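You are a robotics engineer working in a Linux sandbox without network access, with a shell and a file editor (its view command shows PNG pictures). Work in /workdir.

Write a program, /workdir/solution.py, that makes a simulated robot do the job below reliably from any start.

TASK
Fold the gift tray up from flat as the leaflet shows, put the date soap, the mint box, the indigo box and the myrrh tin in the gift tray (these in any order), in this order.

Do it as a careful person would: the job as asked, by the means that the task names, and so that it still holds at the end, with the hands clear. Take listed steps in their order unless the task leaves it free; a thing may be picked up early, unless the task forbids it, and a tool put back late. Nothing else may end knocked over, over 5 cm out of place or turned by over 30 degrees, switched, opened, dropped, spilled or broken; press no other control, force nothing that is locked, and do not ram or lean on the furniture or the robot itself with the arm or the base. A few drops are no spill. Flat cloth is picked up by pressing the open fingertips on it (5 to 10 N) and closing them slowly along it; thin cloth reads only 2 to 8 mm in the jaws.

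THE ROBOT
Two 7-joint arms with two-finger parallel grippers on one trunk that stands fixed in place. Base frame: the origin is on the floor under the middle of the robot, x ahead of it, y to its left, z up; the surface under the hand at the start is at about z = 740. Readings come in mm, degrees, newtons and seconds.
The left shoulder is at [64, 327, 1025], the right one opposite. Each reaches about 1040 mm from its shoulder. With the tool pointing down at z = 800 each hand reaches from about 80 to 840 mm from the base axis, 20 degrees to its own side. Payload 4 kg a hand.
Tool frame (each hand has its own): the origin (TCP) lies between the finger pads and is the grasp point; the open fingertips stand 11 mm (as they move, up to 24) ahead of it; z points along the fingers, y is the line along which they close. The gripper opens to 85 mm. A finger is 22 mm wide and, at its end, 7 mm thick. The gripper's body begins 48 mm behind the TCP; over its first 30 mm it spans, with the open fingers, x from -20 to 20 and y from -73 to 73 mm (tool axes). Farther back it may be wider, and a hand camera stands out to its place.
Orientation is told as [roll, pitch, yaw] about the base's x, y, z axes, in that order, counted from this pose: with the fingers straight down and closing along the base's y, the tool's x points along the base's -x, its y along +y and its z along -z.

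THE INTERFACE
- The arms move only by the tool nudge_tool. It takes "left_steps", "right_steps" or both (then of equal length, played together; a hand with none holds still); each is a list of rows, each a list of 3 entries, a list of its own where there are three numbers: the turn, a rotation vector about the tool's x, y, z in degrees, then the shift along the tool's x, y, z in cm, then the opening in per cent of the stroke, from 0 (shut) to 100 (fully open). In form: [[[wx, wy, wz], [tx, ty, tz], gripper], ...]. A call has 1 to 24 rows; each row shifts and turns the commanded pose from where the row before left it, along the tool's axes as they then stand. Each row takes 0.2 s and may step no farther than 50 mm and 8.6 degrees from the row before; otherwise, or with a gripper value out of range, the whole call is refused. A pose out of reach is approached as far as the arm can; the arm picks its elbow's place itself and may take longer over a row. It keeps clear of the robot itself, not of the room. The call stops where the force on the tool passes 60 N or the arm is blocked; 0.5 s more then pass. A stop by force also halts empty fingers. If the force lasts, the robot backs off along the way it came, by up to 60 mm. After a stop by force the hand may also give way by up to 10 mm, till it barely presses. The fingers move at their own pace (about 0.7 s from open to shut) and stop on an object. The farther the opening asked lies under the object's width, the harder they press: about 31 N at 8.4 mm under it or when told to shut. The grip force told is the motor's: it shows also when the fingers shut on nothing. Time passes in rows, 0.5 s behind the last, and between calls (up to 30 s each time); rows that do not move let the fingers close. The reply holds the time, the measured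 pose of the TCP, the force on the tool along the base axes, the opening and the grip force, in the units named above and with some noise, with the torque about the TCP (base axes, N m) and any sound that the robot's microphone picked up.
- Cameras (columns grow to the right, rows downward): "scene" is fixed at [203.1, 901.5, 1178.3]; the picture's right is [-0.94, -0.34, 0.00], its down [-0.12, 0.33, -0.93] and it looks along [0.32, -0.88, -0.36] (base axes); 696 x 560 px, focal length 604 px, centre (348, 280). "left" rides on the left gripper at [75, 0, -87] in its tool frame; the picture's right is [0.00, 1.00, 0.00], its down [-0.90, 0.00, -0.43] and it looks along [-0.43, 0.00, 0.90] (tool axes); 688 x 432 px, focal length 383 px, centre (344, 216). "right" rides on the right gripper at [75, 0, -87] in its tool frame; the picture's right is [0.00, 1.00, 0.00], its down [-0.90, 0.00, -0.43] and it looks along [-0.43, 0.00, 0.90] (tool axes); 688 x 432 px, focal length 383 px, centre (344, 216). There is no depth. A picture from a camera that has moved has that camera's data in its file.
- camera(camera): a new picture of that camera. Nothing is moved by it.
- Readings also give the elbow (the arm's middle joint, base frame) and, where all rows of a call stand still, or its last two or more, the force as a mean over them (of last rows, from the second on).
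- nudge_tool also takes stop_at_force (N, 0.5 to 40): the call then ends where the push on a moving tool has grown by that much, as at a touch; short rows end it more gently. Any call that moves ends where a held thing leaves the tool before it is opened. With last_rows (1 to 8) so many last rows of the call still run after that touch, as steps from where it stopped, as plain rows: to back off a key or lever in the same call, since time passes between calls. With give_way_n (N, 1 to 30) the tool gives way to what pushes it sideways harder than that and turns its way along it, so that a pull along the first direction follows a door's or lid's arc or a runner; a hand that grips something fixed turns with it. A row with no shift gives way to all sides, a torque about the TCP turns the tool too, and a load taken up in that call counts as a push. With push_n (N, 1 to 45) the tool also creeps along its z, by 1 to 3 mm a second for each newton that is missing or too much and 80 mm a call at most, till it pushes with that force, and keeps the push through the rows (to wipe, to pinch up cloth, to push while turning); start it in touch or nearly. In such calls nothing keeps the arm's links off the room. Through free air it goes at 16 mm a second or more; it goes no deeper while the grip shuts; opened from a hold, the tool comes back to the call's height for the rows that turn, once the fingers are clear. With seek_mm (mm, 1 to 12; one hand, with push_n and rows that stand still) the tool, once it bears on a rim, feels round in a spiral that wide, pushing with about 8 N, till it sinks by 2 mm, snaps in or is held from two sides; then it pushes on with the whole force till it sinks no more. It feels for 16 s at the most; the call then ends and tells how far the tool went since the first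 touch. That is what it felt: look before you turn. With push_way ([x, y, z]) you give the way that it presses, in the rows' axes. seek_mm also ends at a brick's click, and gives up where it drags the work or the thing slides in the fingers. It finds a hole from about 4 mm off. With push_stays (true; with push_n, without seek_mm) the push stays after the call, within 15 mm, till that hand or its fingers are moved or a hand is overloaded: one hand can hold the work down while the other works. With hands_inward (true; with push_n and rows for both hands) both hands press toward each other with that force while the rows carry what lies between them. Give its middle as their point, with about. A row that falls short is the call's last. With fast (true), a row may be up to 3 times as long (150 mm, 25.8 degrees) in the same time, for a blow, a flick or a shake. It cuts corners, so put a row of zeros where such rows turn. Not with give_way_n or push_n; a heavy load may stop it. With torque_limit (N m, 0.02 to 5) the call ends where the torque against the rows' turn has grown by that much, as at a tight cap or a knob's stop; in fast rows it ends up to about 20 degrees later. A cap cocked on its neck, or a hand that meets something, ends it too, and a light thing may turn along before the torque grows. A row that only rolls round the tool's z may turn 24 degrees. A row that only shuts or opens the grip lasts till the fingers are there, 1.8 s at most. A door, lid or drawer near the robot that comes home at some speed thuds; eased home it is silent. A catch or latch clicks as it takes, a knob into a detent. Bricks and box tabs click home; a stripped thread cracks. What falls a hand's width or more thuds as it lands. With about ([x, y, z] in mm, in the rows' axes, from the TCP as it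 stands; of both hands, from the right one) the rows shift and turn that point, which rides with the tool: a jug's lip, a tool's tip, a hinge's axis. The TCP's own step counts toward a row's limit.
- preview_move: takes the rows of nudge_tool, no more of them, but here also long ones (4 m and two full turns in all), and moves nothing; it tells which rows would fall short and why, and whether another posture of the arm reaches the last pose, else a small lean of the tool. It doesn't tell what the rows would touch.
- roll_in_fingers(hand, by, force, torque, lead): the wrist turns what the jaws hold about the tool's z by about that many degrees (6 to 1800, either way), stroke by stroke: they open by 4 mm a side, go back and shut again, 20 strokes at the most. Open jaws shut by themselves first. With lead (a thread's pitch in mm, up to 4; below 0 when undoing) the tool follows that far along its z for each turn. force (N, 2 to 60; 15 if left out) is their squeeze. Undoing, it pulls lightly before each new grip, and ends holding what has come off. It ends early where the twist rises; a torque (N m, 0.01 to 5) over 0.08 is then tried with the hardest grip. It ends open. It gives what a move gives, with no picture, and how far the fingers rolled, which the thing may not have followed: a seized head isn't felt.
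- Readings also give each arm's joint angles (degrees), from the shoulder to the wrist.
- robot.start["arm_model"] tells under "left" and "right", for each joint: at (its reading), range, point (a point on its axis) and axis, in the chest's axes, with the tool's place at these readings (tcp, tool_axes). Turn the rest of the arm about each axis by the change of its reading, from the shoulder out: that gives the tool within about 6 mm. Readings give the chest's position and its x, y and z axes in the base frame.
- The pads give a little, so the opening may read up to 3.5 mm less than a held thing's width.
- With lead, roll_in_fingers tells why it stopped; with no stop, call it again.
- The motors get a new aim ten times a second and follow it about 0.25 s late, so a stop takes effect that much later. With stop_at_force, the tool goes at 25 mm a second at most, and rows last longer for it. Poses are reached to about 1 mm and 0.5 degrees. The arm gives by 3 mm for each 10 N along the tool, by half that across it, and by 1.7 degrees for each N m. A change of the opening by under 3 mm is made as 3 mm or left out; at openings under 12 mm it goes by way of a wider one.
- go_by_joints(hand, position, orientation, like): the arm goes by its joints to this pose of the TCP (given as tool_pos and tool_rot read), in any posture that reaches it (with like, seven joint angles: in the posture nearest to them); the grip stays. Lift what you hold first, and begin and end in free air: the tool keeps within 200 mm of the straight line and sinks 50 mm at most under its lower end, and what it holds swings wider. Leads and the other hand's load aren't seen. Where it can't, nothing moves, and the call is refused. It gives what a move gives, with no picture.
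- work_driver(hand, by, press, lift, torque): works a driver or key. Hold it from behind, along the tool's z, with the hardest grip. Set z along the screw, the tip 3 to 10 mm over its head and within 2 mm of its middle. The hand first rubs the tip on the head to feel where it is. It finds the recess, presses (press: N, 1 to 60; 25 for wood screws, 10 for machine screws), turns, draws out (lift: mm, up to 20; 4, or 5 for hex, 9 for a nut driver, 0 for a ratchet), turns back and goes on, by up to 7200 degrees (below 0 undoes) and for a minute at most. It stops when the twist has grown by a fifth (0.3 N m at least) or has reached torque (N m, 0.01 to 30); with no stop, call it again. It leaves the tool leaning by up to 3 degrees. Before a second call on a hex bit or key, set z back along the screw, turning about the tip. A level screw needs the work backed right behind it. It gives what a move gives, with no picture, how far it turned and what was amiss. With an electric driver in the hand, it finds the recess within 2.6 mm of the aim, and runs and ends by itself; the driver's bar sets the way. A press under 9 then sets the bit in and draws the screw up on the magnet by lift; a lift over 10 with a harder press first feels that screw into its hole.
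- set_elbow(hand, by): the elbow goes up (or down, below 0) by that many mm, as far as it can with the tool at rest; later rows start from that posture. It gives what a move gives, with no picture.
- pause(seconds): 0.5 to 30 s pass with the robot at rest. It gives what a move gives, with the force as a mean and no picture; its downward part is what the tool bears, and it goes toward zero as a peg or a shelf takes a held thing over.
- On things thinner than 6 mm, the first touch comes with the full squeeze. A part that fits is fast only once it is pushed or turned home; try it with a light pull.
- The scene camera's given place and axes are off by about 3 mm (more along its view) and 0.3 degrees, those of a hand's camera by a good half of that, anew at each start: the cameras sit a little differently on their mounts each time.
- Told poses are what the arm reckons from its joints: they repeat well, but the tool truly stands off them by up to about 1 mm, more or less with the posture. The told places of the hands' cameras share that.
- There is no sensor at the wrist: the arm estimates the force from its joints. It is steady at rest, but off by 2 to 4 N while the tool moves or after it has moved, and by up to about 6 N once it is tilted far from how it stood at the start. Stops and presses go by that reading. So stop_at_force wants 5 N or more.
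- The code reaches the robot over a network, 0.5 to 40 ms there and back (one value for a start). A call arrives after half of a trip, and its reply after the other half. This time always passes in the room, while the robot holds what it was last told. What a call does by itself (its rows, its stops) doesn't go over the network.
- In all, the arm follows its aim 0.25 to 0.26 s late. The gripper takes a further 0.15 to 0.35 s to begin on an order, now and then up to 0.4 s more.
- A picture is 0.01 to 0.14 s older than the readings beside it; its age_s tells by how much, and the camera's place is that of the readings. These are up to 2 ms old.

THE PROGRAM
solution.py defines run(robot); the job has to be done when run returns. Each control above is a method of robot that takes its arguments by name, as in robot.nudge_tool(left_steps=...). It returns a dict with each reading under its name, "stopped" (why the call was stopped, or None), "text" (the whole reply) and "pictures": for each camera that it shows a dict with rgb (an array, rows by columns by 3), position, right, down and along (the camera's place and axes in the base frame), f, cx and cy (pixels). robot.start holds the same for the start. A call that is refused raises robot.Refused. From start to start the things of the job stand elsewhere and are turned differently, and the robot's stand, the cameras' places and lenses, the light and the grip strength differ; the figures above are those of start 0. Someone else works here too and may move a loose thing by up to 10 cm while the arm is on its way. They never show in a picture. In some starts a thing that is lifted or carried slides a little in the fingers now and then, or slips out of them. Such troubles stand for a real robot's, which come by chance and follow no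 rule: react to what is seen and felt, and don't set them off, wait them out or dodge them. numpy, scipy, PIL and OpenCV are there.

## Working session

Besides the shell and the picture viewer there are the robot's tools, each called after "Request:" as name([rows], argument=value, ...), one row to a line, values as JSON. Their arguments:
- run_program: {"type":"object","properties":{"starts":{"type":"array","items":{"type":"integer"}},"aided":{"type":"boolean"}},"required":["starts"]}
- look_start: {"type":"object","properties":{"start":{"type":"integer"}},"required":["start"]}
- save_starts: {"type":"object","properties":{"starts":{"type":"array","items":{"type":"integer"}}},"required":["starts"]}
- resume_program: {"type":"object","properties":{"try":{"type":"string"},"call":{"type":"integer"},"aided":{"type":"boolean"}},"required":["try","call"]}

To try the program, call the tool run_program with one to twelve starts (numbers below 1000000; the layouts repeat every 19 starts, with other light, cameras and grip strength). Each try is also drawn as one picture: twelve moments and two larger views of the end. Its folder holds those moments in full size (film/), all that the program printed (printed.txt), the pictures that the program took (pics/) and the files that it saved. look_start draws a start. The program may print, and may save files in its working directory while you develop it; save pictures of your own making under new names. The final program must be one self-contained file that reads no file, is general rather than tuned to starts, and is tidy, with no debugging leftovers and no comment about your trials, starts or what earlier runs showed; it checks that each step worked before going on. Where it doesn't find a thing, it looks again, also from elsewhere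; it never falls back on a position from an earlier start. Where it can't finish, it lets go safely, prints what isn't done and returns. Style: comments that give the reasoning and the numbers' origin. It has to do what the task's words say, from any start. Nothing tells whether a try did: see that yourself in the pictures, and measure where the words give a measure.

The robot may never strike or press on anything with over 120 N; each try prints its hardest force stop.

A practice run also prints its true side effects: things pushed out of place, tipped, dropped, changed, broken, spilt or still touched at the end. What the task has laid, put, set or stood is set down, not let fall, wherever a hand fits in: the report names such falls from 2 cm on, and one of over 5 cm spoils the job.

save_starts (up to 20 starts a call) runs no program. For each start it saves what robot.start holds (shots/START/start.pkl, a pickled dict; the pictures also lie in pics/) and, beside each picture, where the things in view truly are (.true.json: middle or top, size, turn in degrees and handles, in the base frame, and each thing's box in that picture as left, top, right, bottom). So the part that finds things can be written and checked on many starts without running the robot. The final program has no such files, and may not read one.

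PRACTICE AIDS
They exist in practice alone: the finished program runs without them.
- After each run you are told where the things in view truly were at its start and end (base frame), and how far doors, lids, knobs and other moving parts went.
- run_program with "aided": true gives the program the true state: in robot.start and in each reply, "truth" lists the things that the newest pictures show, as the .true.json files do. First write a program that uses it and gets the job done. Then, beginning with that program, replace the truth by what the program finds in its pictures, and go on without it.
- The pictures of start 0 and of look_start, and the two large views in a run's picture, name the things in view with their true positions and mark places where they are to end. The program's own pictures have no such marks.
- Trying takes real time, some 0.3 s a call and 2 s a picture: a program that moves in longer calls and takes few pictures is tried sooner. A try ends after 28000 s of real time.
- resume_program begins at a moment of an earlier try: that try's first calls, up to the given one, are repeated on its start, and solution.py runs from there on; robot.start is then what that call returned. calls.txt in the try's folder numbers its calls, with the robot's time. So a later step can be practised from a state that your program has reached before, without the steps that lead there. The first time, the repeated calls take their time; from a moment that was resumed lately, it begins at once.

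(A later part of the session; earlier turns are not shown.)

Request:
run_program(starts=[94,113,99,106,109,95,96,97,98,100])

```text
start 94: the program ran to its end; ended at 921 s after 537 calls; force stops 0; side effects: none; picture: runs/058_start94/film.png
truly, at the start (base frame, mm): gift tray middle [598.0, 82.0, 741.0], turned -95.0 degrees; date soap middle [439.0, 107.0, 757.0], turned -42.0 degrees; gift tray inside top [602.0, 82.0, 742.0], turned -95.0 degrees; mint box middle [627.0, 362.0, 762.0], turned 174.0 degrees; indigo box middle [548.0, -230.0, 755.0], turned -54.0 degrees; myrrh tin middle [664.0, -205.0, 756.0], turned -44.0 degrees; gift tray left front ear middle [519.0, 222.0, 741.0], turned to 0.0 degrees (shut 90.0, open 0.0); gift tray left outer wall middle [609.0, 214.0, 741.0], turned to 0.0 degrees (shut 90.0, open 0.0); gift tray left wall top middle [612.0, 242.0, 741.0], turned to 0.0 degrees (shut 90.0, open 0.0); gift tray front wall middle [506.0, 90.0, 741.0], turned to 0.0 degrees (shut 90.0, open 0.0); gift tray left inner wall middle [614.0, 270.0, 741.0], turned to 0.0 degrees (shut 90.0, open 0.0); gift tray right inner wall middle [582.0, -105.0, 741.0], turned to 0.0 degrees (shut 90.0, open 0.0); gift tray right wall top middle [584.0, -77.0, 741.0], turned to 0.0 degrees (shut 90.0, open 0.0); gift tray right outer wall middle [587.0, -49.0, 741.0], turned to 0.0 degrees (shut 90.0, open 0.0); gift tray right front ear middle [497.0, -42.0, 741.0], turned to 0.0 degrees (shut 90.0, open 0.0); gift tray left back ear middle [700.0, 207.0, 741.0], turned to 0.0 degrees (shut 90.0, open 0.0)
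truly, at the end (base frame, mm): gift tray middle [479.0, 0.0, 741.0], turned -89.0 degrees; date soap middle [508.0, 43.0, 759.0], turned -89.0 degrees; gift tray inside top [483.0, 0.0, 742.0], turned -89.0 degrees; mint box middle [447.0, 42.0, 764.0], turned -179.0 degrees; indigo box middle [509.0, -42.0, 757.0], turned -89.0 degrees; myrrh tin middle [450.0, -43.0, 758.0], turned -43.0 degrees; gift tray left wall top middle [477.0, 103.0, 793.0], turned to 88.6 degrees (shut 90.0, open 0.0); gift tray right wall top middle [481.0, -104.0, 793.0], turned to 87.2 degrees (shut 90.0, open 0.0); gift tray right front ear middle [444.0, -105.0, 766.0], turned to 89.6 degrees (shut 90.0, open 0.0); gift tray left front ear middle [440.0, 102.0, 766.0], turned to 89.6 degrees (shut 90.0, open 0.0); gift tray left outer wall middle [477.0, 106.0, 767.0], turned to 89.5 degrees (shut 90.0, open 0.0); gift tray right outer wall middle [481.0, -106.0, 767.0], turned to 89.5 degrees (shut 90.0, open 0.0); gift tray left inner wall middle [477.0, 100.0, 768.0], turned to 90.6 degrees (shut 90.0, open 0.0); gift tray right inner wall middle [481.0, -101.0, 768.0], turned to 92.0 degrees (shut 90.0, open 0.0)
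truly, parts that move: gift tray left front ear turns from 90 (shut) to 0 (open) degrees: 0 at the start, -27.7 to 147.4 on the way, 89.6 at the end; gift tray left outer wall turns from 90 (shut) to 0 (open) degrees: 0 at the start, -0.1 to 90.5 on the way, 89.5 at the end; gift tray left wall top turns from 90 (shut) to 0 (open) degrees: 0 at the start, 0 to 103.8 on the way, 88.6 at the end; gift tray front wall turns from 90 (shut) to 0 (open) degrees: 0 at the start, 0 to 149.6 on the way, 89.3 at the end; gift tray left inner wall turns from 90 (shut) to 0 (open) degrees: 0 at the start, 0 to 104.5 on the way, 90.6 at the end; gift tray right inner wall turns from 90 (shut) to 0 (open) degrees: 0 at the start, 0 to 105.3 on the way, 92 at the end; gift tray right wall top turns from 90 (shut) to 0 (open) degrees: 0 at the start, 0 to 103.2 on the way, 87.2 at the end; gift tray right outer wall turns from 90 (shut) to 0 (open) degrees: 0 at the start, 0 to 90.4 on the way, 89.5 at the end
bring the blank to the table's edge: it slipped out of the fingers
bring the blank to the table's edge: it slipped out of the fingers
The tray is folded and packed.

start 113: the program ran to its end; ended at 856 s after 494 calls; force stops 0; side effects: none; picture: runs/058_start113/film.png
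truly, at the start (base frame, mm): gift tray middle [598.0, 83.0, 741.0], turned -95.0 degrees; date soap middle [439.0, 107.0, 757.0], turned -42.0 degrees; gift tray inside top [602.0, 82.0, 742.0], turned -95.0 degrees; mint box middle [626.0, 362.0, 762.0], turned 174.0 degrees; indigo box middle [548.0, -230.0, 755.0], turned -54.0 degrees; myrrh tin middle [664.0, -205.0, 756.0], turned -44.0 degrees; gift tray right inner wall middle [582.0, -105.0, 741.0], turned to 0.0 degrees (shut 90.0, open 0.0); gift tray right wall top middle [584.0, -77.0, 741.0], turned to 0.0 degrees (shut 90.0, open 0.0); gift tray right front ear middle [497.0, -42.0, 741.0], turned to 0.0 degrees (shut 90.0, open 0.0); gift tray right outer wall middle [587.0, -49.0, 741.0], turned to 0.0 degrees (shut 90.0, open 0.0); gift tray left front ear middle [519.0, 222.0, 741.0], turned to 0.0 degrees (shut 90.0, open 0.0); gift tray front wall middle [506.0, 90.0, 741.0], turned to 0.0 degrees (shut 90.0, open 0.0); gift tray right back ear middle [677.0, -57.0, 741.0], turned to 0.0 degrees (shut 90.0, open 0.0); gift tray left outer wall middle [609.0, 214.0, 741.0], turned to 0.0 degrees (shut 90.0, open 0.0); gift tray left wall top middle [612.0, 242.0, 741.0], turned to 0.0 degrees (shut 90.0, open 0.0); gift tray left inner wall middle [614.0, 270.0, 741.0], turned to 0.0 degrees (shut 90.0, open 0.0)
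truly, at the end (base frame, mm): gift tray middle [476.0, -1.0, 741.0], turned -88.0 degrees; date soap middle [504.0, 41.0, 759.0], turned -88.0 degrees; gift tray inside top [480.0, -1.0, 742.0], turned -88.0 degrees; mint box middle [444.0, 39.0, 764.0], turned -178.0 degrees; indigo box middle [508.0, -42.0, 757.0], turned 2.0 degrees; myrrh tin middle [445.0, -43.0, 758.0], turned -42.0 degrees; gift tray right wall top middle [479.0, -105.0, 793.0], turned to 88.5 degrees (shut 90.0, open 0.0); gift tray left wall top middle [473.0, 103.0, 793.0], turned to 88.8 degrees (shut 90.0, open 0.0); gift tray right front ear middle [442.0, -106.0, 766.0], turned to 89.6 degrees (shut 90.0, open 0.0); gift tray left front ear middle [436.0, 101.0, 766.0], turned to 89.6 degrees (shut 90.0, open 0.0); gift tray right outer wall middle [479.0, -107.0, 767.0], turned to 89.5 degrees (shut 90.0, open 0.0); gift tray left outer wall middle [473.0, 105.0, 767.0], turned to 89.5 degrees (shut 90.0, open 0.0); gift tray right inner wall middle [479.0, -102.0, 768.0], turned to 90.7 degrees (shut 90.0, open 0.0); gift tray left inner wall middle [473.0, 100.0, 768.0], turned to 90.4 degrees (shut 90.0, open 0.0)
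truly, parts that move: gift tray right inner wall turns from 90 (shut) to 0 (open) degrees: 0 at the start, -0.9 to 105.6 on the way, 90.7 at the end; gift tray right wall top turns from 90 (shut) to 0 (open) degrees: 0 at the start, -0.2 to 103.5 on the way, 88.5 at the end; gift tray right front ear turns from 90 (shut) to 0 (open) degrees: 0 at the start, -37.8 to 149 on the way, 89.6 at the end; gift tray right outer wall turns from 90 (shut) to 0 (open) degrees: 0 at the start, 0 to 90.5 on the way, 89.5 at the end; gift tray left front ear turns from 90 (shut) to 0 (open) degrees: 0 at the start, -37.8 to 146.7 on the way, 89.6 at the end; gift tray front wall turns from 90 (shut) to 0 (open) degrees: 0 at the start, 0 to 152.1 on the way, 89.4 at the end; gift tray right back ear turns from 90 (shut) to 0 (open) degrees: 0 at the start, -27.7 to 143.2 on the way, 89.6 at the end; gift tray left outer wall turns from 90 (shut) to 0 (open) degrees: 0 at the start, 0 to 90.5 on the way, 89.5 at the end
The tray is folded and packed.

start 99: the program ran to its end; ended at 933 s after 566 calls; force stops 0; side effects: none; picture: runs/058_start99/film.png
truly, at the start (base frame, mm): gift tray middle [563.0, -37.0, 741.0], turned 99.0 degrees; date soap middle [416.0, 307.0, 757.0], turned -32.0 degrees; gift tray inside top [559.0, -37.0, 742.0], turned 99.0 degrees; mint box middle [628.0, 281.0, 762.0], turned -55.0 degrees; indigo box middle [722.0, -358.0, 755.0], turned -104.0 degrees; myrrh tin middle [749.0, -256.0, 756.0], turned 64.0 degrees; gift tray right inner wall middle [534.0, 149.0, 741.0], turned to 0.0 degrees (shut 90.0, open 0.0); gift tray right wall top middle [538.0, 122.0, 741.0], turned to 0.0 degrees (shut 90.0, open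 0.0); gift tray right outer wall middle [543.0, 94.0, 741.0], turned to 0.0 degrees (shut 90.0, open 0.0); gift tray right back ear middle [453.0, 80.0, 741.0], turned to 0.0 degrees (shut 90.0, open 0.0); gift tray right front ear middle [632.0, 109.0, 741.0], turned to 0.0 degrees (shut 90.0, open 0.0); gift tray left back ear middle [495.0, -182.0, 741.0], turned to 0.0 degrees (shut 90.0, open 0.0); gift tray left inner wall middle [593.0, -223.0, 741.0], turned to 0.0 degrees (shut 90.0, open 0.0); gift tray left wall top middle [589.0, -195.0, 741.0], turned to 0.0 degrees (shut 90.0, open 0.0); gift tray left outer wall middle [584.0, -167.0, 741.0], turned to 0.0 degrees (shut 90.0, open 0.0); gift tray back wall middle [472.0, -51.0, 741.0], turned to 0.0 degrees (shut 90.0, open 0.0)
truly, at the end (base frame, mm): gift tray middle [486.0, 10.0, 741.0], turned 96.0 degrees; date soap middle [514.0, 55.0, 759.0], turned -84.0 degrees; gift tray inside top [482.0, 10.0, 742.0], turned 96.0 degrees; mint box middle [450.0, 48.0, 764.0], turned -84.0 degrees; indigo box middle [521.0, -29.0, 757.0], turned -84.0 degrees; myrrh tin middle [461.0, -35.0, 758.0], turned 70.0 degrees; gift tray right wall top middle [475.0, 113.0, 793.0], turned to 88.3 degrees (shut 90.0, open 0.0); gift tray left wall top middle [498.0, -93.0, 793.0], turned to 88.5 degrees (shut 90.0, open 0.0); gift tray right back ear middle [439.0, 109.0, 766.0], turned to 89.6 degrees (shut 90.0, open 0.0); gift tray right outer wall middle [475.0, 115.0, 767.0], turned to 89.5 degrees (shut 90.0, open 0.0); gift tray right inner wall middle [476.0, 110.0, 768.0], turned to 90.9 degrees (shut 90.0, open 0.0); gift tray left back ear middle [461.0, -97.0, 766.0], turned to 89.6 degrees (shut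 90.0, open 0.0)
truly, parts that move: gift tray right inner wall turns from 90 (shut) to 0 (open) degrees: 0 at the start, -0.1 to 94.7 on the way, 90.9 at the end; gift tray right wall top turns from 90 (shut) to 0 (open) degrees: 0 at the start, 0 to 103.8 on the way, 88.3 at the end; gift tray right outer wall turns from 90 (shut) to 0 (open) degrees: 0 at the start, 0 to 90.5 on the way, 89.5 at the end; gift tray right back ear turns from 90 (shut) to 0 (open) degrees: 0 at the start, -27.7 to 145.2 on the way, 89.6 at the end; gift tray right front ear turns from 90 (shut) to 0 (open) degrees: 0 at the start, -26.3 to 146.2 on the way, 89.6 at the end; gift tray left back ear turns from 90 (shut) to 0 (open) degrees: 0 at the start, -27.7 to 150.6 on the way, 89.6 at the end; gift tray left inner wall turns from 90 (shut) to 0 (open) degrees: 0 at the start, 0 to 105.8 on the way, 90.7 at the end; gift tray left wall top turns from 90 (shut) to 0 (open) degrees: 0 at the start, -0.1 to 103.4 on the way, 88.5 at the end
The tray is folded and packed.

start 106: the program ran to its end; ended at 940 s after 562 calls; force stops 0; side effects: none; picture: runs/058_start106/film.png
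truly, at the start (base frame, mm): gift tray middle [407.0, -12.0, 741.0], turned -54.0 degrees; date soap middle [484.0, 187.0, 757.0], turned 24.0 degrees; gift tray inside top [410.0, -10.0, 742.0], turned -54.0 degrees; mint box middle [287.0, 224.0, 762.0], turned -169.0 degrees; indigo box middle [508.0, -349.0, 755.0], turned -129.0 degrees; myrrh tin middle [296.0, -398.0, 756.0], turned 124.0 degrees; leaflet middle [686.0, 67.0, 873.0], turned -82.0 degrees; gift tray right inner wall middle [518.0, -164.0, 741.0], turned to 0.0 degrees (shut 90.0, open 0.0); gift tray left back ear middle [401.0, 148.0, 741.0], turned to 0.0 degrees (shut 90.0, open 0.0); gift tray right wall top middle [502.0, -142.0, 741.0], turned to 0.0 degrees (shut 90.0, open 0.0); gift tray back wall middle [481.0, 42.0, 741.0], turned to 0.0 degrees (shut 90.0, open 0.0); gift tray right outer wall middle [485.0, -119.0, 741.0], turned to 0.0 degrees (shut 90.0, open 0.0); gift tray right front ear middle [412.0, -173.0, 741.0], turned to 0.0 degrees (shut 90.0, open 0.0); gift tray right back ear middle [558.0, -66.0, 741.0], turned to 0.0 degrees (shut 90.0, open 0.0); gift tray left outer wall middle [329.0, 94.0, 741.0], turned to 0.0 degrees (shut 90.0, open 0.0); gift tray left wall top middle [312.0, 117.0, 741.0], turned to 0.0 degrees (shut 90.0, open 0.0)
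truly, at the end (base frame, mm): gift tray middle [386.0, -8.0, 741.0], turned -91.0 degrees; date soap middle [419.0, 33.0, 759.0], turned -1.0 degrees; gift tray inside top [390.0, -8.0, 742.0], turned -91.0 degrees; mint box middle [358.0, 34.0, 764.0], turned 179.0 degrees; indigo box middle [416.0, -51.0, 757.0], turned -91.0 degrees; myrrh tin middle [354.0, -49.0, 758.0], turned 123.0 degrees; gift tray right wall top middle [384.0, -112.0, 793.0], turned to 88.9 degrees (shut 90.0, open 0.0); gift tray left wall top middle [388.0, 96.0, 793.0], turned to 89.5 degrees (shut 90.0, open 0.0); gift tray right outer wall middle [384.0, -114.0, 767.0], turned to 89.5 degrees (shut 90.0, open 0.0); gift tray right inner wall middle [384.0, -109.0, 768.0], turned to 90.3 degrees (shut 90.0, open 0.0); gift tray right front ear middle [347.0, -111.0, 766.0], turned to 89.6 degrees (shut 90.0, open 0.0); gift tray left outer wall middle [388.0, 98.0, 767.0], turned to 89.5 degrees (shut 90.0, open 0.0); gift tray left inner wall middle [388.0, 93.0, 767.0], turned to 89.8 degrees (shut 90.0, open 0.0); gift tray left front ear middle [351.0, 96.0, 766.0], turned to 89.6 degrees (shut 90.0, open 0.0); gift tray left back ear middle [425.0, 95.0, 766.0], turned to 89.6 degrees (shut 90.0, open 0.0)
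truly, parts that move: gift tray right inner wall turns from 90 (shut) to 0 (open) degrees: 0 at the start, -0.4 to 102.4 on the way, 90.3 at the end; gift tray left back ear turns from 90 (shut) to 0 (open) degrees: 0 at the start, -33 to 146.6 on the way, 89.6 at the end; gift tray right wall top turns from 90 (shut) to 0 (open) degrees: 0 at the start, 0 to 103.5 on the way, 88.9 at the end; gift tray back wall turns from 90 (shut) to 0 (open) degrees: 0 at the start, 0 to 151.1 on the way, 89.3 at the end; gift tray right outer wall turns from 90 (shut) to 0 (open) degrees: 0 at the start, 0 to 90.7 on the way, 89.5 at the end; gift tray right front ear turns from 90 (shut) to 0 (open) degrees: 0 at the start, -21.9 to 147.3 on the way, 89.6 at the end; gift tray right back ear turns from 90 (shut) to 0 (open) degrees: 0 at the start, -33 to 146.3 on the way, 89.6 at the end; gift tray left outer wall turns from 90 (shut) to 0 (open) degrees: 0 at the start, 0 to 90.5 on the way, 89.5 at the end
pack the date soap: the date soap is not between the fingers
pack the date soap: the left hand was stopped: stopped in row 3 (left hand): the held thing left the tool; the commanded pose is now the measured one
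The tray is folded and packed.

start 109: the program ran to its end; ended at 963 s after 569 calls; force stops 0; side effects: none; picture: runs/058_start109/film.png
truly, at the start (base frame, mm): gift tray middle [389.0, -177.0, 741.0], turned 60.0 degrees; date soap middle [389.0, 197.0, 757.0], turned 119.0 degrees; gift tray inside top [385.0, -175.0, 742.0], turned 60.0 degrees; mint box middle [482.0, 103.0, 762.0], turned 14.0 degrees; indigo box middle [378.0, -464.0, 755.0], turned 152.0 degrees; myrrh tin middle [464.0, -384.0, 756.0], turned -18.0 degrees; gift tray right back ear middle [378.0, -17.0, 741.0], turned to 0.0 degrees (shut 90.0, open 0.0); gift tray right outer wall middle [456.0, -63.0, 741.0], turned to 0.0 degrees (shut 90.0, open 0.0); gift tray right wall top middle [470.0, -39.0, 741.0], turned to 0.0 degrees (shut 90.0, open 0.0); gift tray right inner wall middle [484.0, -15.0, 741.0], turned to 0.0 degrees (shut 90.0, open 0.0); gift tray back wall middle [309.0, -130.0, 741.0], turned to 0.0 degrees (shut 90.0, open 0.0); gift tray left front ear middle [399.0, -337.0, 741.0], turned to 0.0 degrees (shut 90.0, open 0.0); gift tray right front ear middle [534.0, -109.0, 741.0], turned to 0.0 degrees (shut 90.0, open 0.0); gift tray left inner wall middle [293.0, -339.0, 741.0], turned to 0.0 degrees (shut 90.0, open 0.0); gift tray front wall middle [468.0, -224.0, 741.0], turned to 0.0 degrees (shut 90.0, open 0.0); gift tray left wall top middle [307.0, -315.0, 741.0], turned to 0.0 degrees (shut 90.0, open 0.0)
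truly, at the end (base frame, mm): gift tray middle [391.0, -18.0, 741.0], turned 88.0 degrees; date soap middle [424.0, 24.0, 759.0], turned 89.0 degrees; gift tray inside top [387.0, -18.0, 742.0], turned 88.0 degrees; mint box middle [363.0, 26.0, 764.0], turned -2.0 degrees; indigo box middle [422.0, -60.0, 757.0], turned 179.0 degrees; myrrh tin middle [360.0, -59.0, 758.0], turned -19.0 degrees; gift tray left wall top middle [389.0, -122.0, 793.0], turned to 89.7 degrees (shut 90.0, open 0.0); gift tray right wall top middle [394.0, 86.0, 793.0], turned to 88.4 degrees (shut 90.0, open 0.0); gift tray left outer wall middle [388.0, -124.0, 767.0], turned to 89.5 degrees (shut 90.0, open 0.0); gift tray left inner wall middle [389.0, -119.0, 767.0], turned to 90.4 degrees (shut 90.0, open 0.0); gift tray left back ear middle [352.0, -121.0, 766.0], turned to 89.6 degrees (shut 90.0, open 0.0); gift tray left front ear middle [426.0, -123.0, 766.0], turned to 89.6 degrees (shut 90.0, open 0.0); gift tray right outer wall middle [394.0, 88.0, 767.0], turned to 89.5 degrees (shut 90.0, open 0.0); gift tray right back ear middle [357.0, 87.0, 766.0], turned to 89.6 degrees (shut 90.0, open 0.0); gift tray right inner wall middle [394.0, 83.0, 768.0], turned to 90.8 degrees (shut 90.0, open 0.0); gift tray right front ear middle [431.0, 85.0, 766.0], turned to 89.6 degrees (shut 90.0, open 0.0)
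truly, parts that move: gift tray right back ear turns from 90 (shut) to 0 (open) degrees: 0 at the start, -23 to 144 on the way, 89.6 at the end; gift tray right outer wall turns from 90 (shut) to 0 (open) degrees: 0 at the start, 0 to 90.5 on the way, 89.5 at the end; gift tray right wall top turns from 90 (shut) to 0 (open) degrees: 0 at the start, 0 to 103.8 on the way, 88.4 at the end; gift tray right inner wall turns from 90 (shut) to 0 (open) degrees: 0 at the start, -0.2 to 106 on the way, 90.8 at the end; gift tray back wall turns from 90 (shut) to 0 (open) degrees: 0 at the start, 0 to 147.2 on the way, 89.3 at the end; gift tray left front ear turns from 90 (shut) to 0 (open) degrees: 0 at the start, -23 to 140.6 on the way, 89.6 at the end; gift tray right front ear turns from 90 (shut) to 0 (open) degrees: 0 at the start, -23 to 145.9 on the way, 89.6 at the end; gift tray left inner wall turns from 90 (shut) to 0 (open) degrees: 0 at the start, -0.2 to 105.7 on the way, 90.4 at the end
pack the date soap: the left hand was stopped: stopped in row 6 (left hand): the held thing left the tool; the commanded pose is now the measured one
pack the date soap: the left hand was stopped: stopped in row 4 (left hand): the held thing left the tool; the commanded pose is now the measured one
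pack the indigo box: the right hand was stopped: stopped in row 11 (right hand): the held thing left the tool; the commanded pose is now the measured one
The tray is folded and packed.

start 95: the program ran to its end; ended at 878 s after 499 calls; force stops 0; side effects: none; picture: runs/058_start95/film.png
truly, at the start (base frame, mm): gift tray middle [586.0, 111.0, 741.0], turned -82.0 degrees; date soap middle [629.0, 391.0, 757.0], turned 117.0 degrees; gift tray inside top [590.0, 111.0, 742.0], turned -82.0 degrees; mint box middle [400.0, 361.0, 762.0], turned -174.0 degrees; indigo box middle [532.0, -167.0, 755.0], turned 102.0 degrees; myrrh tin middle [519.0, -281.0, 756.0], turned -143.0 degrees; gift tray left inner wall middle [560.0, 297.0, 741.0], turned to 0.0 degrees (shut 90.0, open 0.0); gift tray left wall top middle [564.0, 270.0, 741.0], turned to 0.0 degrees (shut 90.0, open 0.0); gift tray right front ear middle [515.0, -33.0, 741.0], turned to 0.0 degrees (shut 90.0, open 0.0); gift tray right inner wall middle [612.0, -76.0, 741.0], turned to 0.0 degrees (shut 90.0, open 0.0); gift tray left outer wall middle [568.0, 241.0, 741.0], turned to 0.0 degrees (shut 90.0, open 0.0); gift tray right wall top middle [608.0, -48.0, 741.0], turned to 0.0 degrees (shut 90.0, open 0.0); gift tray left front ear middle [478.0, 230.0, 741.0], turned to 0.0 degrees (shut 90.0, open 0.0); gift tray left back ear middle [658.0, 255.0, 741.0], turned to 0.0 degrees (shut 90.0, open 0.0); gift tray right outer wall middle [604.0, -20.0, 741.0], turned to 0.0 degrees (shut 90.0, open 0.0); gift tray right back ear middle [694.0, -8.0, 741.0], turned to 0.0 degrees (shut 90.0, open 0.0)
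truly, at the end (base frame, mm): gift tray middle [454.0, 6.0, 741.0], turned -87.0 degrees; date soap middle [483.0, 49.0, 759.0], turned 93.0 degrees; gift tray inside top [458.0, 6.0, 742.0], turned -87.0 degrees; mint box middle [420.0, 46.0, 764.0], turned -177.0 degrees; indigo box middle [487.0, -35.0, 757.0], turned 94.0 degrees; myrrh tin middle [427.0, -38.0, 758.0], turned -147.0 degrees; gift tray left wall top middle [448.0, 110.0, 793.0], turned to 88.7 degrees (shut 90.0, open 0.0); gift tray right wall top middle [459.0, -98.0, 793.0], turned to 88.3 degrees (shut 90.0, open 0.0); gift tray left front ear middle [411.0, 107.0, 766.0], turned to 89.6 degrees (shut 90.0, open 0.0); gift tray left outer wall middle [448.0, 112.0, 767.0], turned to 89.5 degrees (shut 90.0, open 0.0); gift tray left inner wall middle [448.0, 107.0, 768.0], turned to 90.5 degrees (shut 90.0, open 0.0); gift tray right front ear middle [422.0, -100.0, 766.0], turned to 89.6 degrees (shut 90.0, open 0.0); gift tray right outer wall middle [459.0, -100.0, 767.0], turned to 89.5 degrees (shut 90.0, open 0.0); gift tray left back ear middle [485.0, 111.0, 766.0], turned to 89.6 degrees (shut 90.0, open 0.0); gift tray right inner wall middle [459.0, -95.0, 768.0], turned to 90.9 degrees (shut 90.0, open 0.0)
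truly, parts that move: gift tray left inner wall turns from 90 (shut) to 0 (open) degrees: 0 at the start, -0.2 to 105.7 on the way, 90.5 at the end; gift tray left wall top turns from 90 (shut) to 0 (open) degrees: 0 at the start, 0 to 103.8 on the way, 88.7 at the end; gift tray right front ear turns from 90 (shut) to 0 (open) degrees: 0 at the start, -43.8 to 153 on the way, 89.6 at the end; gift tray right inner wall turns from 90 (shut) to 0 (open) degrees: 0 at the start, 0 to 105.7 on the way, 90.9 at the end; gift tray left outer wall turns from 90 (shut) to 0 (open) degrees: 0 at the start, 0 to 90.5 on the way, 89.5 at the end; gift tray right wall top turns from 90 (shut) to 0 (open) degrees: 0 at the start, -0.2 to 104 on the way, 88.3 at the end; gift tray left front ear turns from 90 (shut) to 0 (open) degrees: 0 at the start, -43.8 to 146.5 on the way, 89.6 at the end; gift tray left back ear turns from 90 (shut) to 0 (open) degrees: 0 at the start, -27.7 to 145.2 on the way, 89.6 at the end
bring the blank to the table's edge: the myrrh tin is not between the fingers
The tray is folded and packed.

start 96: the program ran to its end; ended at 885 s after 554 calls; force stops 0; side effects: none; picture: runs/058_start96/film.png
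truly, at the start (base frame, mm): gift tray middle [373.0, 31.0, 741.0], turned -78.0 degrees; date soap middle [495.0, 301.0, 757.0], turned 108.0 degrees; gift tray inside top [377.0, 32.0, 742.0], turned -78.0 degrees; mint box middle [299.0, 323.0, 762.0], turned 166.0 degrees; indigo box middle [648.0, -259.0, 755.0], turned 151.0 degrees; myrrh tin middle [354.0, -259.0, 756.0], turned 127.0 degrees; gift tray left back ear middle [433.0, 180.0, 741.0], turned to 0.0 degrees (shut 90.0, open 0.0); gift tray right inner wall middle [414.0, -153.0, 741.0], turned to 0.0 degrees (shut 90.0, open 0.0); gift tray right wall top middle [408.0, -125.0, 741.0], turned to 0.0 degrees (shut 90.0, open 0.0); gift tray right back ear middle [490.0, -79.0, 741.0], turned to 0.0 degrees (shut 90.0, open 0.0); gift tray right outer wall middle [402.0, -98.0, 741.0], turned to 0.0 degrees (shut 90.0, open 0.0); gift tray left inner wall middle [333.0, 215.0, 741.0], turned to 0.0 degrees (shut 90.0, open 0.0); gift tray left wall top middle [339.0, 188.0, 741.0], turned to 0.0 degrees (shut 90.0, open 0.0); gift tray left outer wall middle [345.0, 160.0, 741.0], turned to 0.0 degrees (shut 90.0, open 0.0); gift tray back wall middle [463.0, 51.0, 741.0], turned to 0.0 degrees (shut 90.0, open 0.0); gift tray right front ear middle [313.0, -118.0, 741.0], turned to 0.0 degrees (shut 90.0, open 0.0)
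truly, at the end (base frame, mm): gift tray middle [388.0, -4.0, 741.0], turned -90.0 degrees; date soap middle [421.0, 36.0, 759.0], turned 89.0 degrees; gift tray inside top [392.0, -4.0, 742.0], turned -90.0 degrees; mint box middle [358.0, 38.0, 764.0], turned 180.0 degrees; indigo box middle [420.0, -46.0, 757.0], turned -180.0 degrees; myrrh tin middle [358.0, -47.0, 758.0], turned 126.0 degrees; gift tray right wall top middle [388.0, -108.0, 793.0], turned to 88.9 degrees (shut 90.0, open 0.0); gift tray left wall top middle [389.0, 100.0, 793.0], turned to 89.0 degrees (shut 90.0, open 0.0); gift tray right outer wall middle [388.0, -110.0, 767.0], turned to 89.5 degrees (shut 90.0, open 0.0); gift tray right inner wall middle [388.0, -105.0, 768.0], turned to 90.3 degrees (shut 90.0, open 0.0); gift tray right front ear middle [351.0, -108.0, 766.0], turned to 89.6 degrees (shut 90.0, open 0.0); gift tray left outer wall middle [389.0, 102.0, 767.0], turned to 89.5 degrees (shut 90.0, open 0.0); gift tray right back ear middle [425.0, -108.0, 766.0], turned to 89.6 degrees (shut 90.0, open 0.0); gift tray left inner wall middle [389.0, 97.0, 768.0], turned to 90.2 degrees (shut 90.0, open 0.0); gift tray left front ear middle [352.0, 100.0, 766.0], turned to 89.6 degrees (shut 90.0, open 0.0); gift tray left back ear middle [426.0, 99.0, 766.0], turned to 89.6 degrees (shut 90.0, open 0.0)
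truly, parts that move: gift tray left back ear turns from 90 (shut) to 0 (open) degrees: 0 at the start, -20.4 to 145.7 on the way, 89.6 at the end; gift tray right inner wall turns from 90 (shut) to 0 (open) degrees: 0 at the start, -0.5 to 105.4 on the way, 90.3 at the end; gift tray right wall top turns from 90 (shut) to 0 (open) degrees: 0 at the start, -0.1 to 100.3 on the way, 88.9 at the end; gift tray right back ear turns from 90 (shut) to 0 (open) degrees: 0 at the start, -20.4 to 144.3 on the way, 89.6 at the end; gift tray right outer wall turns from 90 (shut) to 0 (open) degrees: 0 at the start, 0 to 91.1 on the way, 89.5 at the end; gift tray left inner wall turns from 90 (shut) to 0 (open) degrees: 0 at the start, -0.5 to 105.3 on the way, 90.2 at the end; gift tray left wall top turns from 90 (shut) to 0 (open) degrees: 0 at the start, -0.1 to 104 on the way, 89 at the end; gift tray left outer wall turns from 90 (shut) to 0 (open) degrees: 0 at the start, 0 to 90.5 on the way, 89.5 at the end
The tray is folded and packed.

start 97: the program ran to its end; ended at 1140 s after 738 calls; force stops 0; side effects: none; picture: runs/058_start97/film.png
truly, at the start (base frame, mm): gift tray middle [436.0, -44.0, 741.0], turned -78.0 degrees; date soap middle [612.0, 182.0, 757.0], turned -16.0 degrees; gift tray inside top [439.0, -43.0, 742.0], turned -78.0 degrees; mint box middle [420.0, 326.0, 762.0], turned -138.0 degrees; indigo box middle [607.0, -305.0, 755.0], turned -81.0 degrees; myrrh tin middle [362.0, -323.0, 756.0], turned 36.0 degrees; gift tray right inner wall middle [476.0, -227.0, 741.0], turned to 0.0 degrees (shut 90.0, open 0.0); gift tray right wall top middle [470.0, -200.0, 741.0], turned to 0.0 degrees (shut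 90.0, open 0.0); gift tray right outer wall middle [464.0, -172.0, 741.0], turned to 0.0 degrees (shut 90.0, open 0.0); gift tray right front ear middle [376.0, -193.0, 741.0], turned to 0.0 degrees (shut 90.0, open 0.0); gift tray right back ear middle [552.0, -154.0, 741.0], turned to 0.0 degrees (shut 90.0, open 0.0); gift tray left inner wall middle [395.0, 140.0, 741.0], turned to 0.0 degrees (shut 90.0, open 0.0); gift tray left wall top middle [401.0, 113.0, 741.0], turned to 0.0 degrees (shut 90.0, open 0.0); gift tray left outer wall middle [407.0, 85.0, 741.0], turned to 0.0 degrees (shut 90.0, open 0.0); gift tray left back ear middle [495.0, 106.0, 741.0], turned to 0.0 degrees (shut 90.0, open 0.0); gift tray front wall middle [346.0, -63.0, 741.0], turned to 0.0 degrees (shut 90.0, open 0.0)
truly, at the end (base frame, mm): gift tray middle [395.0, -6.0, 741.0], turned -92.0 degrees; date soap middle [428.0, 35.0, 759.0], turned -2.0 degrees; gift tray inside top [399.0, -6.0, 742.0], turned -92.0 degrees; mint box middle [365.0, 38.0, 764.0], turned 177.0 degrees; indigo box middle [423.0, -50.0, 757.0], turned -93.0 degrees; myrrh tin middle [361.0, -47.0, 758.0], turned 34.0 degrees; gift tray right wall top middle [391.0, -110.0, 793.0], turned to 87.8 degrees (shut 90.0, open 0.0); gift tray left wall top middle [400.0, 97.0, 793.0], turned to 88.5 degrees (shut 90.0, open 0.0); gift tray right outer wall middle [391.0, -112.0, 767.0], turned to 89.5 degrees (shut 90.0, open 0.0); gift tray right inner wall middle [391.0, -107.0, 768.0], turned to 91.4 degrees (shut 90.0, open 0.0); gift tray right front ear middle [354.0, -108.0, 766.0], turned to 89.6 degrees (shut 90.0, open 0.0); gift tray left outer wall middle [400.0, 100.0, 767.0], turned to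 89.5 degrees (shut 90.0, open 0.0); gift tray left front ear middle [363.0, 99.0, 766.0], turned to 89.6 degrees (shut 90.0, open 0.0); gift tray left inner wall middle [400.0, 95.0, 768.0], turned to 90.7 degrees (shut 90.0, open 0.0); gift tray left back ear middle [437.0, 96.0, 766.0], turned to 89.6 degrees (shut 90.0, open 0.0)
truly, parts that move: gift tray right inner wall turns from 90 (shut) to 0 (open) degrees: 0 at the start, -0.4 to 98.6 on the way, 91.4 at the end; gift tray right wall top turns from 90 (shut) to 0 (open) degrees: 0 at the start, -0.1 to 103.6 on the way, 87.8 at the end; gift tray right outer wall turns from 90 (shut) to 0 (open) degrees: 0 at the start, 0 to 90.7 on the way, 89.5 at the end; gift tray right front ear turns from 90 (shut) to 0 (open) degrees: 0 at the start, -23.6 to 149.5 on the way, 89.6 at the end; gift tray right back ear turns from 90 (shut) to 0 (open) degrees: 0 at the start, -27.7 to 146.4 on the way, 89.6 at the end; gift tray left inner wall turns from 90 (shut) to 0 (open) degrees: 0 at the start, 0 to 105 on the way, 90.7 at the end; gift tray left wall top turns from 90 (shut) to 0 (open) degrees: 0 at the start, 0 to 103.9 on the way, 88.5 at the end; gift tray left outer wall turns from 90 (shut) to 0 (open) degrees: 0 at the start, 0 to 90.5 on the way, 89.5 at the end
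pack the mint box: the left hand met something at [443. 359. 800.]
The tray is folded and packed.

start 98: the program ran to its end; ended at 900 s after 527 calls; force stops 0; side effects: none; picture: runs/058_start98/film.png
truly, at the start (base frame, mm): gift tray middle [436.0, -101.0, 741.0], turned 19.0 degrees; date soap middle [313.0, 128.0, 757.0], turned -146.0 degrees; gift tray inside top [435.0, -97.0, 742.0], turned 19.0 degrees; mint box middle [386.0, 263.0, 762.0], turned -117.0 degrees; indigo box middle [533.0, -268.0, 755.0], turned -57.0 degrees; myrrh tin middle [542.0, -422.0, 756.0], turned -140.0 degrees; gift tray front wall middle [467.0, -188.0, 741.0], turned to 0.0 degrees (shut 90.0, open 0.0); gift tray left front ear middle [341.0, -230.0, 741.0], turned to 0.0 degrees (shut 90.0, open 0.0); gift tray right back ear middle [532.0, 28.0, 741.0], turned to 0.0 degrees (shut 90.0, open 0.0); gift tray back wall middle [406.0, -14.0, 741.0], turned to 0.0 degrees (shut 90.0, open 0.0); gift tray right front ear middle [592.0, -142.0, 741.0], turned to 0.0 degrees (shut 90.0, open 0.0); gift tray left outer wall middle [312.0, -144.0, 741.0], turned to 0.0 degrees (shut 90.0, open 0.0); gift tray left wall top middle [285.0, -154.0, 741.0], turned to 0.0 degrees (shut 90.0, open 0.0); gift tray right outer wall middle [561.0, -57.0, 741.0], turned to 0.0 degrees (shut 90.0, open 0.0); gift tray right wall top middle [588.0, -48.0, 741.0], turned to 0.0 degrees (shut 90.0, open 0.0); gift tray left inner wall middle [259.0, -163.0, 741.0], turned to 0.0 degrees (shut 90.0, open 0.0)
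truly, at the end (base frame, mm): gift tray middle [392.0, -4.0, 741.0], turned 90.0 degrees; date soap middle [423.0, 38.0, 759.0], turned 180.0 degrees; gift tray inside top [388.0, -4.0, 742.0], turned 90.0 degrees; mint box middle [362.0, 38.0, 764.0], turned -90.0 degrees; indigo box middle [422.0, -46.0, 757.0], turned 1.0 degrees; myrrh tin middle [361.0, -47.0, 758.0], turned -140.0 degrees; gift tray left wall top middle [392.0, -108.0, 793.0], turned to 88.9 degrees (shut 90.0, open 0.0); gift tray right wall top middle [392.0, 100.0, 793.0], turned to 88.6 degrees (shut 90.0, open 0.0); gift tray left outer wall middle [392.0, -110.0, 767.0], turned to 89.5 degrees (shut 90.0, open 0.0); gift tray left inner wall middle [392.0, -105.0, 768.0], turned to 90.3 degrees (shut 90.0, open 0.0); gift tray left back ear middle [355.0, -107.0, 766.0], turned to 89.6 degrees (shut 90.0, open 0.0); gift tray right outer wall middle [392.0, 102.0, 767.0], turned to 89.5 degrees (shut 90.0, open 0.0); gift tray left front ear middle [429.0, -107.0, 766.0], turned to 89.6 degrees (shut 90.0, open 0.0); gift tray right inner wall middle [392.0, 97.0, 768.0], turned to 90.6 degrees (shut 90.0, open 0.0); gift tray right back ear middle [355.0, 100.0, 766.0], turned to 89.6 degrees (shut 90.0, open 0.0); gift tray right front ear middle [429.0, 100.0, 766.0], turned to 89.6 degrees (shut 90.0, open 0.0)
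truly, parts that move: gift tray front wall turns from 90 (shut) to 0 (open) degrees: 0 at the start, 0 to 149.9 on the way, 89.4 at the end; gift tray left front ear turns from 90 (shut) to 0 (open) degrees: 0 at the start, -27.7 to 139.2 on the way, 89.6 at the end; gift tray right back ear turns from 90 (shut) to 0 (open) degrees: 0 at the start, -31.6 to 146.6 on the way, 89.6 at the end; gift tray back wall turns from 90 (shut) to 0 (open) degrees: 0 at the start, 0 to 150.9 on the way, 89.3 at the end; gift tray right front ear turns from 90 (shut) to 0 (open) degrees: 0 at the start, -27.7 to 145.5 on the way, 89.6 at the end; gift tray left outer wall turns from 90 (shut) to 0 (open) degrees: 0 at the start, 0 to 90.9 on the way, 89.5 at the end; gift tray left wall top turns from 90 (shut) to 0 (open) degrees: 0 at the start, -0.1 to 103.1 on the way, 88.9 at the end; gift tray right outer wall turns from 90 (shut) to 0 (open) degrees: 0 at the start, 0 to 90.5 on the way, 89.5 at the end
The tray is folded and packed.

start 100: the program ran to its end; ended at 946 s after 595 calls; force stops 0; side effects: none; picture: runs/058_start100/film.png
truly, at the start (base frame, mm): gift tray middle [439.0, -63.0, 741.0], turned 80.0 degrees; date soap middle [385.0, 323.0, 757.0], turned -172.0 degrees; gift tray inside top [435.0, -62.0, 742.0], turned 80.0 degrees; mint box middle [479.0, 262.0, 762.0], turned 107.0 degrees; indigo box middle [631.0, -201.0, 755.0], turned -6.0 degrees; myrrh tin middle [529.0, -480.0, 756.0], turned 58.0 degrees; gift tray left front ear middle [504.0, -210.0, 741.0], turned to 0.0 degrees (shut 90.0, open 0.0); gift tray left inner wall middle [405.0, -248.0, 741.0], turned to 0.0 degrees (shut 90.0, open 0.0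); gift tray left wall top middle [410.0, -221.0, 741.0], turned to 0.0 degrees (shut 90.0, open 0.0); gift tray left outer wall middle [415.0, -193.0, 741.0], turned to 0.0 degrees (shut 90.0, open 0.0); gift tray right wall top middle [467.0, 95.0, 741.0], turned to 0.0 degrees (shut 90.0, open 0.0); gift tray right inner wall middle [472.0, 122.0, 741.0], turned to 0.0 degrees (shut 90.0, open 0.0); gift tray right outer wall middle [462.0, 67.0, 741.0], turned to 0.0 degrees (shut 90.0, open 0.0); gift tray front wall middle [529.0, -79.0, 741.0], turned to 0.0 degrees (shut 90.0, open 0.0); gift tray right back ear middle [373.0, 84.0, 741.0], turned to 0.0 degrees (shut 90.0, open 0.0); gift tray right front ear middle [552.0, 51.0, 741.0], turned to 0.0 degrees (shut 90.0, open 0.0)
truly, at the end (base frame, mm): gift tray middle [391.0, 16.0, 741.0], turned 97.0 degrees; date soap middle [416.0, 61.0, 759.0], turned -173.0 degrees; gift tray inside top [387.0, 16.0, 742.0], turned 97.0 degrees; mint box middle [356.0, 54.0, 764.0], turned 97.0 degrees; indigo box middle [427.0, -21.0, 757.0], turned 7.0 degrees; myrrh tin middle [365.0, -29.0, 758.0], turned 65.0 degrees; gift tray right wall top middle [378.0, 119.0, 793.0], turned to 88.2 degrees (shut 90.0, open 0.0); gift tray left wall top middle [404.0, -87.0, 793.0], turned to 88.3 degrees (shut 90.0, open 0.0); gift tray right outer wall middle [377.0, 122.0, 767.0], turned to 89.5 degrees (shut 90.0, open 0.0); gift tray right inner wall middle [378.0, 116.0, 768.0], turned to 91.0 degrees (shut 90.0, open 0.0); gift tray right front ear middle [414.0, 124.0, 766.0], turned to 89.6 degrees (shut 90.0, open 0.0); gift tray right back ear middle [341.0, 115.0, 766.0], turned to 89.6 degrees (shut 90.0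, open 0.0); gift tray left back ear middle [367.0, -91.0, 766.0], turned to 89.6 degrees (shut 90.0, open 0.0); gift tray left outer wall middle [404.0, -89.0, 767.0], turned to 89.5 degrees (shut 90.0, open 0.0); gift tray left inner wall middle [403.0, -84.0, 768.0], turned to 90.8 degrees (shut 90.0, open 0.0)
truly, parts that move: gift tray left front ear turns from 90 (shut) to 0 (open) degrees: 0 at the start, -27.7 to 140 on the way, 89.6 at the end; gift tray left inner wall turns from 90 (shut) to 0 (open) degrees: 0 at the start, 0 to 106.1 on the way, 90.8 at the end; gift tray left wall top turns from 90 (shut) to 0 (open) degrees: 0 at the start, 0 to 103.4 on the way, 88.3 at the end; gift tray left outer wall turns from 90 (shut) to 0 (open) degrees: 0 at the start, 0 to 90.5 on the way, 89.5 at the end; gift tray right wall top turns from 90 (shut) to 0 (open) degrees: 0 at the start, 0 to 103.9 on the way, 88.2 at the end; gift tray right inner wall turns from 90 (shut) to 0 (open) degrees: 0 at the start, -0.4 to 104.9 on the way, 91 at the end; gift tray right outer wall turns from 90 (shut) to 0 (open) degrees: 0 at the start, 0 to 90.5 on the way, 89.5 at the end; gift tray front wall turns from 90 (shut) to 0 (open) degrees: 0 at the start, 0 to 149.9 on the way, 89.4 at the end
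The tray is folded and packed.
```

```bash
cd /workdir && cat /tmp/s.py; python /tmp/s.py 058
```

```text
import numpy as np,cv2,glob,sys
from PIL import Image
ims=[]
for d in sorted(glob.glob(f'runs/{sys.argv[1]}_start*')):
    f=sorted(glob.glob(d+'/pics/*.png'),key=lambda f:int(f.split('/')[-1].split('_')[0]))[-1]
    im=cv2.resize(np.array(Image.open(f).convert('RGB').crop((150,60,540,320))),(270,180),interpolation=cv2.INTER_AREA); cv2.putText(im,d[-2:],(3,14),0,0.5,(255,255,0),1); ims.append(im)
while len(ims)%5: ims.append(ims[0]*0)
Image.fromarray(np.vstack([np.hstack(ims[i:i+5]) for i in range(0,len(ims),5)])).save('/tmp/a.png')
```

View /tmp/a.png

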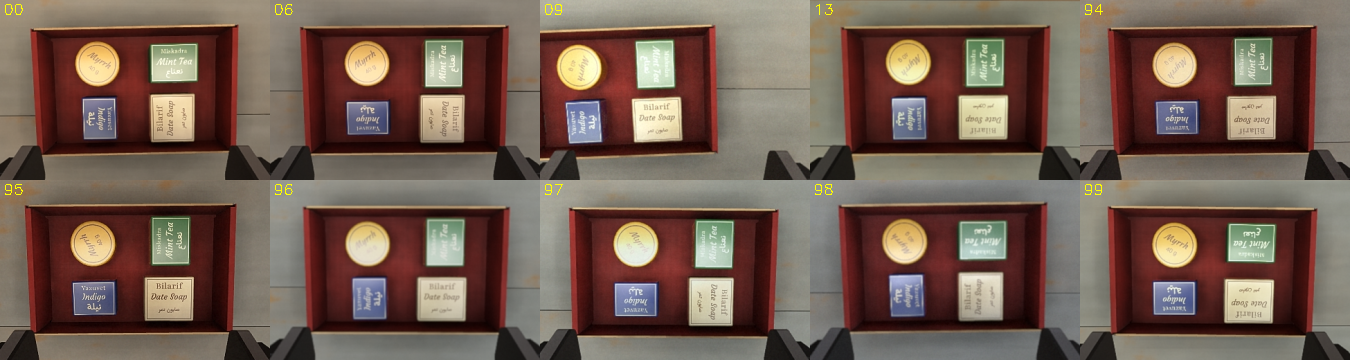

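```bash
cd /workdir && ls runs/058_start109/pics/*.png | sort -t/ -k4 -n | tail -24 | xargs -n1 basename | tr '\n' ' '; echo; head -c 600 runs/058_start97/calls.txt; echo; awk '{print $1,$2,$3,$4,$5}' runs/058_start97/calls.txt | grep -n -E "camera|pause" | awk -F: '{printf "%s | ", $2}' | head -c 5000
```

```text
543_right.png 552_left.png 555_left.png 556_right.png 558_left.png 563_right.png 571_right.png 580_left.png 584_right.png 588_left.png 591_left.png 592_right.png 594_left.png 597_left.png 598_right.png 601_left.png 604_left.png 605_right.png 607_left.png 610_left.png 611_right.png 613_left.png 617_right.png 621_left.png 
1 1.3 s nudge_tool
2 3.5 s go_by_joints
3 5.0 s nudge_tool
4 6.4 s go_by_joints
5 6.4 s camera
6 6.5 s camera
7 8.4 s nudge_tool
8 8.4 s camera
9 9.9 s nudge_tool
10 10.6 s go_by_joints
11 11.9 s nudge_tool
12 11.9 s camera
13 13.2 s nudge_tool
14 14.0 s go_by_joints
15 15.0 s preview_move
16 16.9 s nudge_tool
17 16.9 s camera
18 17.9 s nudge_tool
19 20.6 s nudge_tool
20 22.4 s nudge_tool
21 22.5 s preview_move
22 23.2 s nudge_tool
23 24.1 s nudge_tool
24 25.6 s nudge_tool
25 26.7 s nudge_tool
26 27.8 s nudge_tool
27 29.7 s nudge_tool
28 30.4 s go_by_joints
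29 30.4 s camera
30 30.4 s camera
31
5 6.4 s camera  | 6 6.5 s camera  | 8 8.4 s camera  | 12 11.9 s camera  | 17 16.9 s camera  | 29 30.4 s camera  | 30 30.4 s camera  | 33 32.8 s camera  | 45 46.5 s camera  | 46 46.5 s camera  | 48 48.3 s camera  | 52 52.0 s camera  | 56 56.6 s camera  | 60 62.2 s camera  | 72 83.5 s camera  | 84 101.7 s camera  | 88 107.2 s camera  | 90 109.8 s camera  | 92 112.3 s camera  | 96 120.6 s camera  | 98 123.2 s camera  | 100 125.7 s camera  | 103 132.7 s camera  | 104 132.7 s camera  | 106 134.9 s camera  | 110 138.2 s camera  | 114 142.2 s camera  | 118 147.8 s camera  | 130 167.7 s camera  | 136 178.2 s camera  | 146 199.8 s camera  | 151 208.3 s camera  | 152 208.3 s camera  | 154 210.3 s camera  | 158 213.7 s camera  | 162 218.5 s camera  | 166 224.2 s camera  | 178 243.9 s camera  | 184 254.7 s camera  | 194 278.4 s camera  | 200 287.4 s camera  | 205 308.2 s pause  | 209 314.0 s camera  | 216 322.5 s camera  | 217 322.5 s camera  | 219 324.5 s camera  | 223 328.1 s camera  | 227 332.8 s camera  | 231 337.8 s camera  | 239 353.6 s camera  | 245 375.1 s pause  | 249 382.1 s camera  | 254 402.4 s pause  | 258 409.3 s camera  | 265 416.9 s camera  | 266 416.9 s camera  | 268 418.9 s camera  | 272 423.0 s camera  | 276 427.2 s camera  | 280 432.8 s camera  | 292 453.0 s camera  | 298 464.2 s camera  | 302 480.4 s pause  | 308 500.1 s pause  | 312 505.0 s camera  | 319 514.3 s camera  | 320 514.3 s camera  | 322 516.3 s camera  | 326 519.7 s camera  | 330 524.3 s camera  | 334 529.2 s camera  | 342 545.0 s camera  | 346 562.2 s pause  | 352 581.6 s pause  | 356 586.4 s camera  | 363 595.7 s camera  | 364 595.7 s camera  | 366 597.7 s camera  | 370 601.8 s camera  | 374 607.2 s camera  | 378 612.1 s camera  | 382 618.3 s camera  | 387 631.6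 s pause  | 392 640.5 s camera  | 398 652.8 s camera  | 404 677.1 s pause  | 410 683.7 s camera  | 430 719.4 s pause  | 435 723.9 s camera  | 440 730.6 s camera  | 441 730.7 s camera  | 443 732.6 s camera  | 447 736.0 s camera  | 451 740.7 s camera  | 455 746.3 s camera  | 459 752.5 s camera  | 464 765.8 s pause  | 469 773.8 s camera  | 475 784.4 s camera  | 481 808.6 s pause  | 487 814.4 s camera  | 507 847.4 s pause  | 512 850.9 s camera  | 517 857.5 s camera  | 518 857.6 s camera  | 520 859.8 s camera  | 524 863.1 s camera  | 528 867.8 s camera  | 532 873.4 s camera  | 536 879.8 s camera  | 541 886.1 s camera  | 548 897.4 s camera  | 555 906.8 s camera  | 558 910.1 s camera  | 559 910.1 s camera  | 561 911.8 s camera  | 565 915.2 s camera  | 569 919.5 s camera  | 573 923.8 s camera  | 577 930.7 s camera  | 582 936.8 s camera  | 585 942.4 s pause  | 586 943.4 s pause  | 590 949.5 s camera  | 591 949.6 s camera  | 593 951.4 s camera  | 597 954.9 s camera  | 601 959.4 s camera  | 605 964.2 s camera  | 609 971.1 s camera  | 614 977.8 s camera  | 620 988.3 s camera  | 627 996.9 s camera  | 630 1001.5 s camera  | 631 1001.5 s camera  | 633 1003.1 s camera  | 637 1006.5 s camera  | 641 1010.3 s camera  | 645 1013.8 s camera  | 649 1019.2 s camera  | 654 1025.9 s camera  | 661 1037.7 s camera  | 670 1053.1 s camera  | 673 1057.0 s camera  | 674 1057.0 s camera  | 676 1059.3 s camera  | 680 1063.6 s camera  | 684 1067.8 s camera  | 688 1073.4 s camera  | 692 1080.2 s camera  | 697 1085.9 s camera  | 703 1095.8 s camera  | 712 1109.3 s camera  | 715 1113.2 s camera  | 716 1113.2 s camera  | 718 1116.4 s camera  | 721 1120.4 s camera  | 722 1120.4 s camera  | 724 1123.6 s camera  | 727 1127.5 s camera  | 728 1127.5 s camera  | 730 1130.7 s camera  | 733 1134.5 s camera  | 734 1134.6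 s camera  | 736 1137.0 s camera  | 
```

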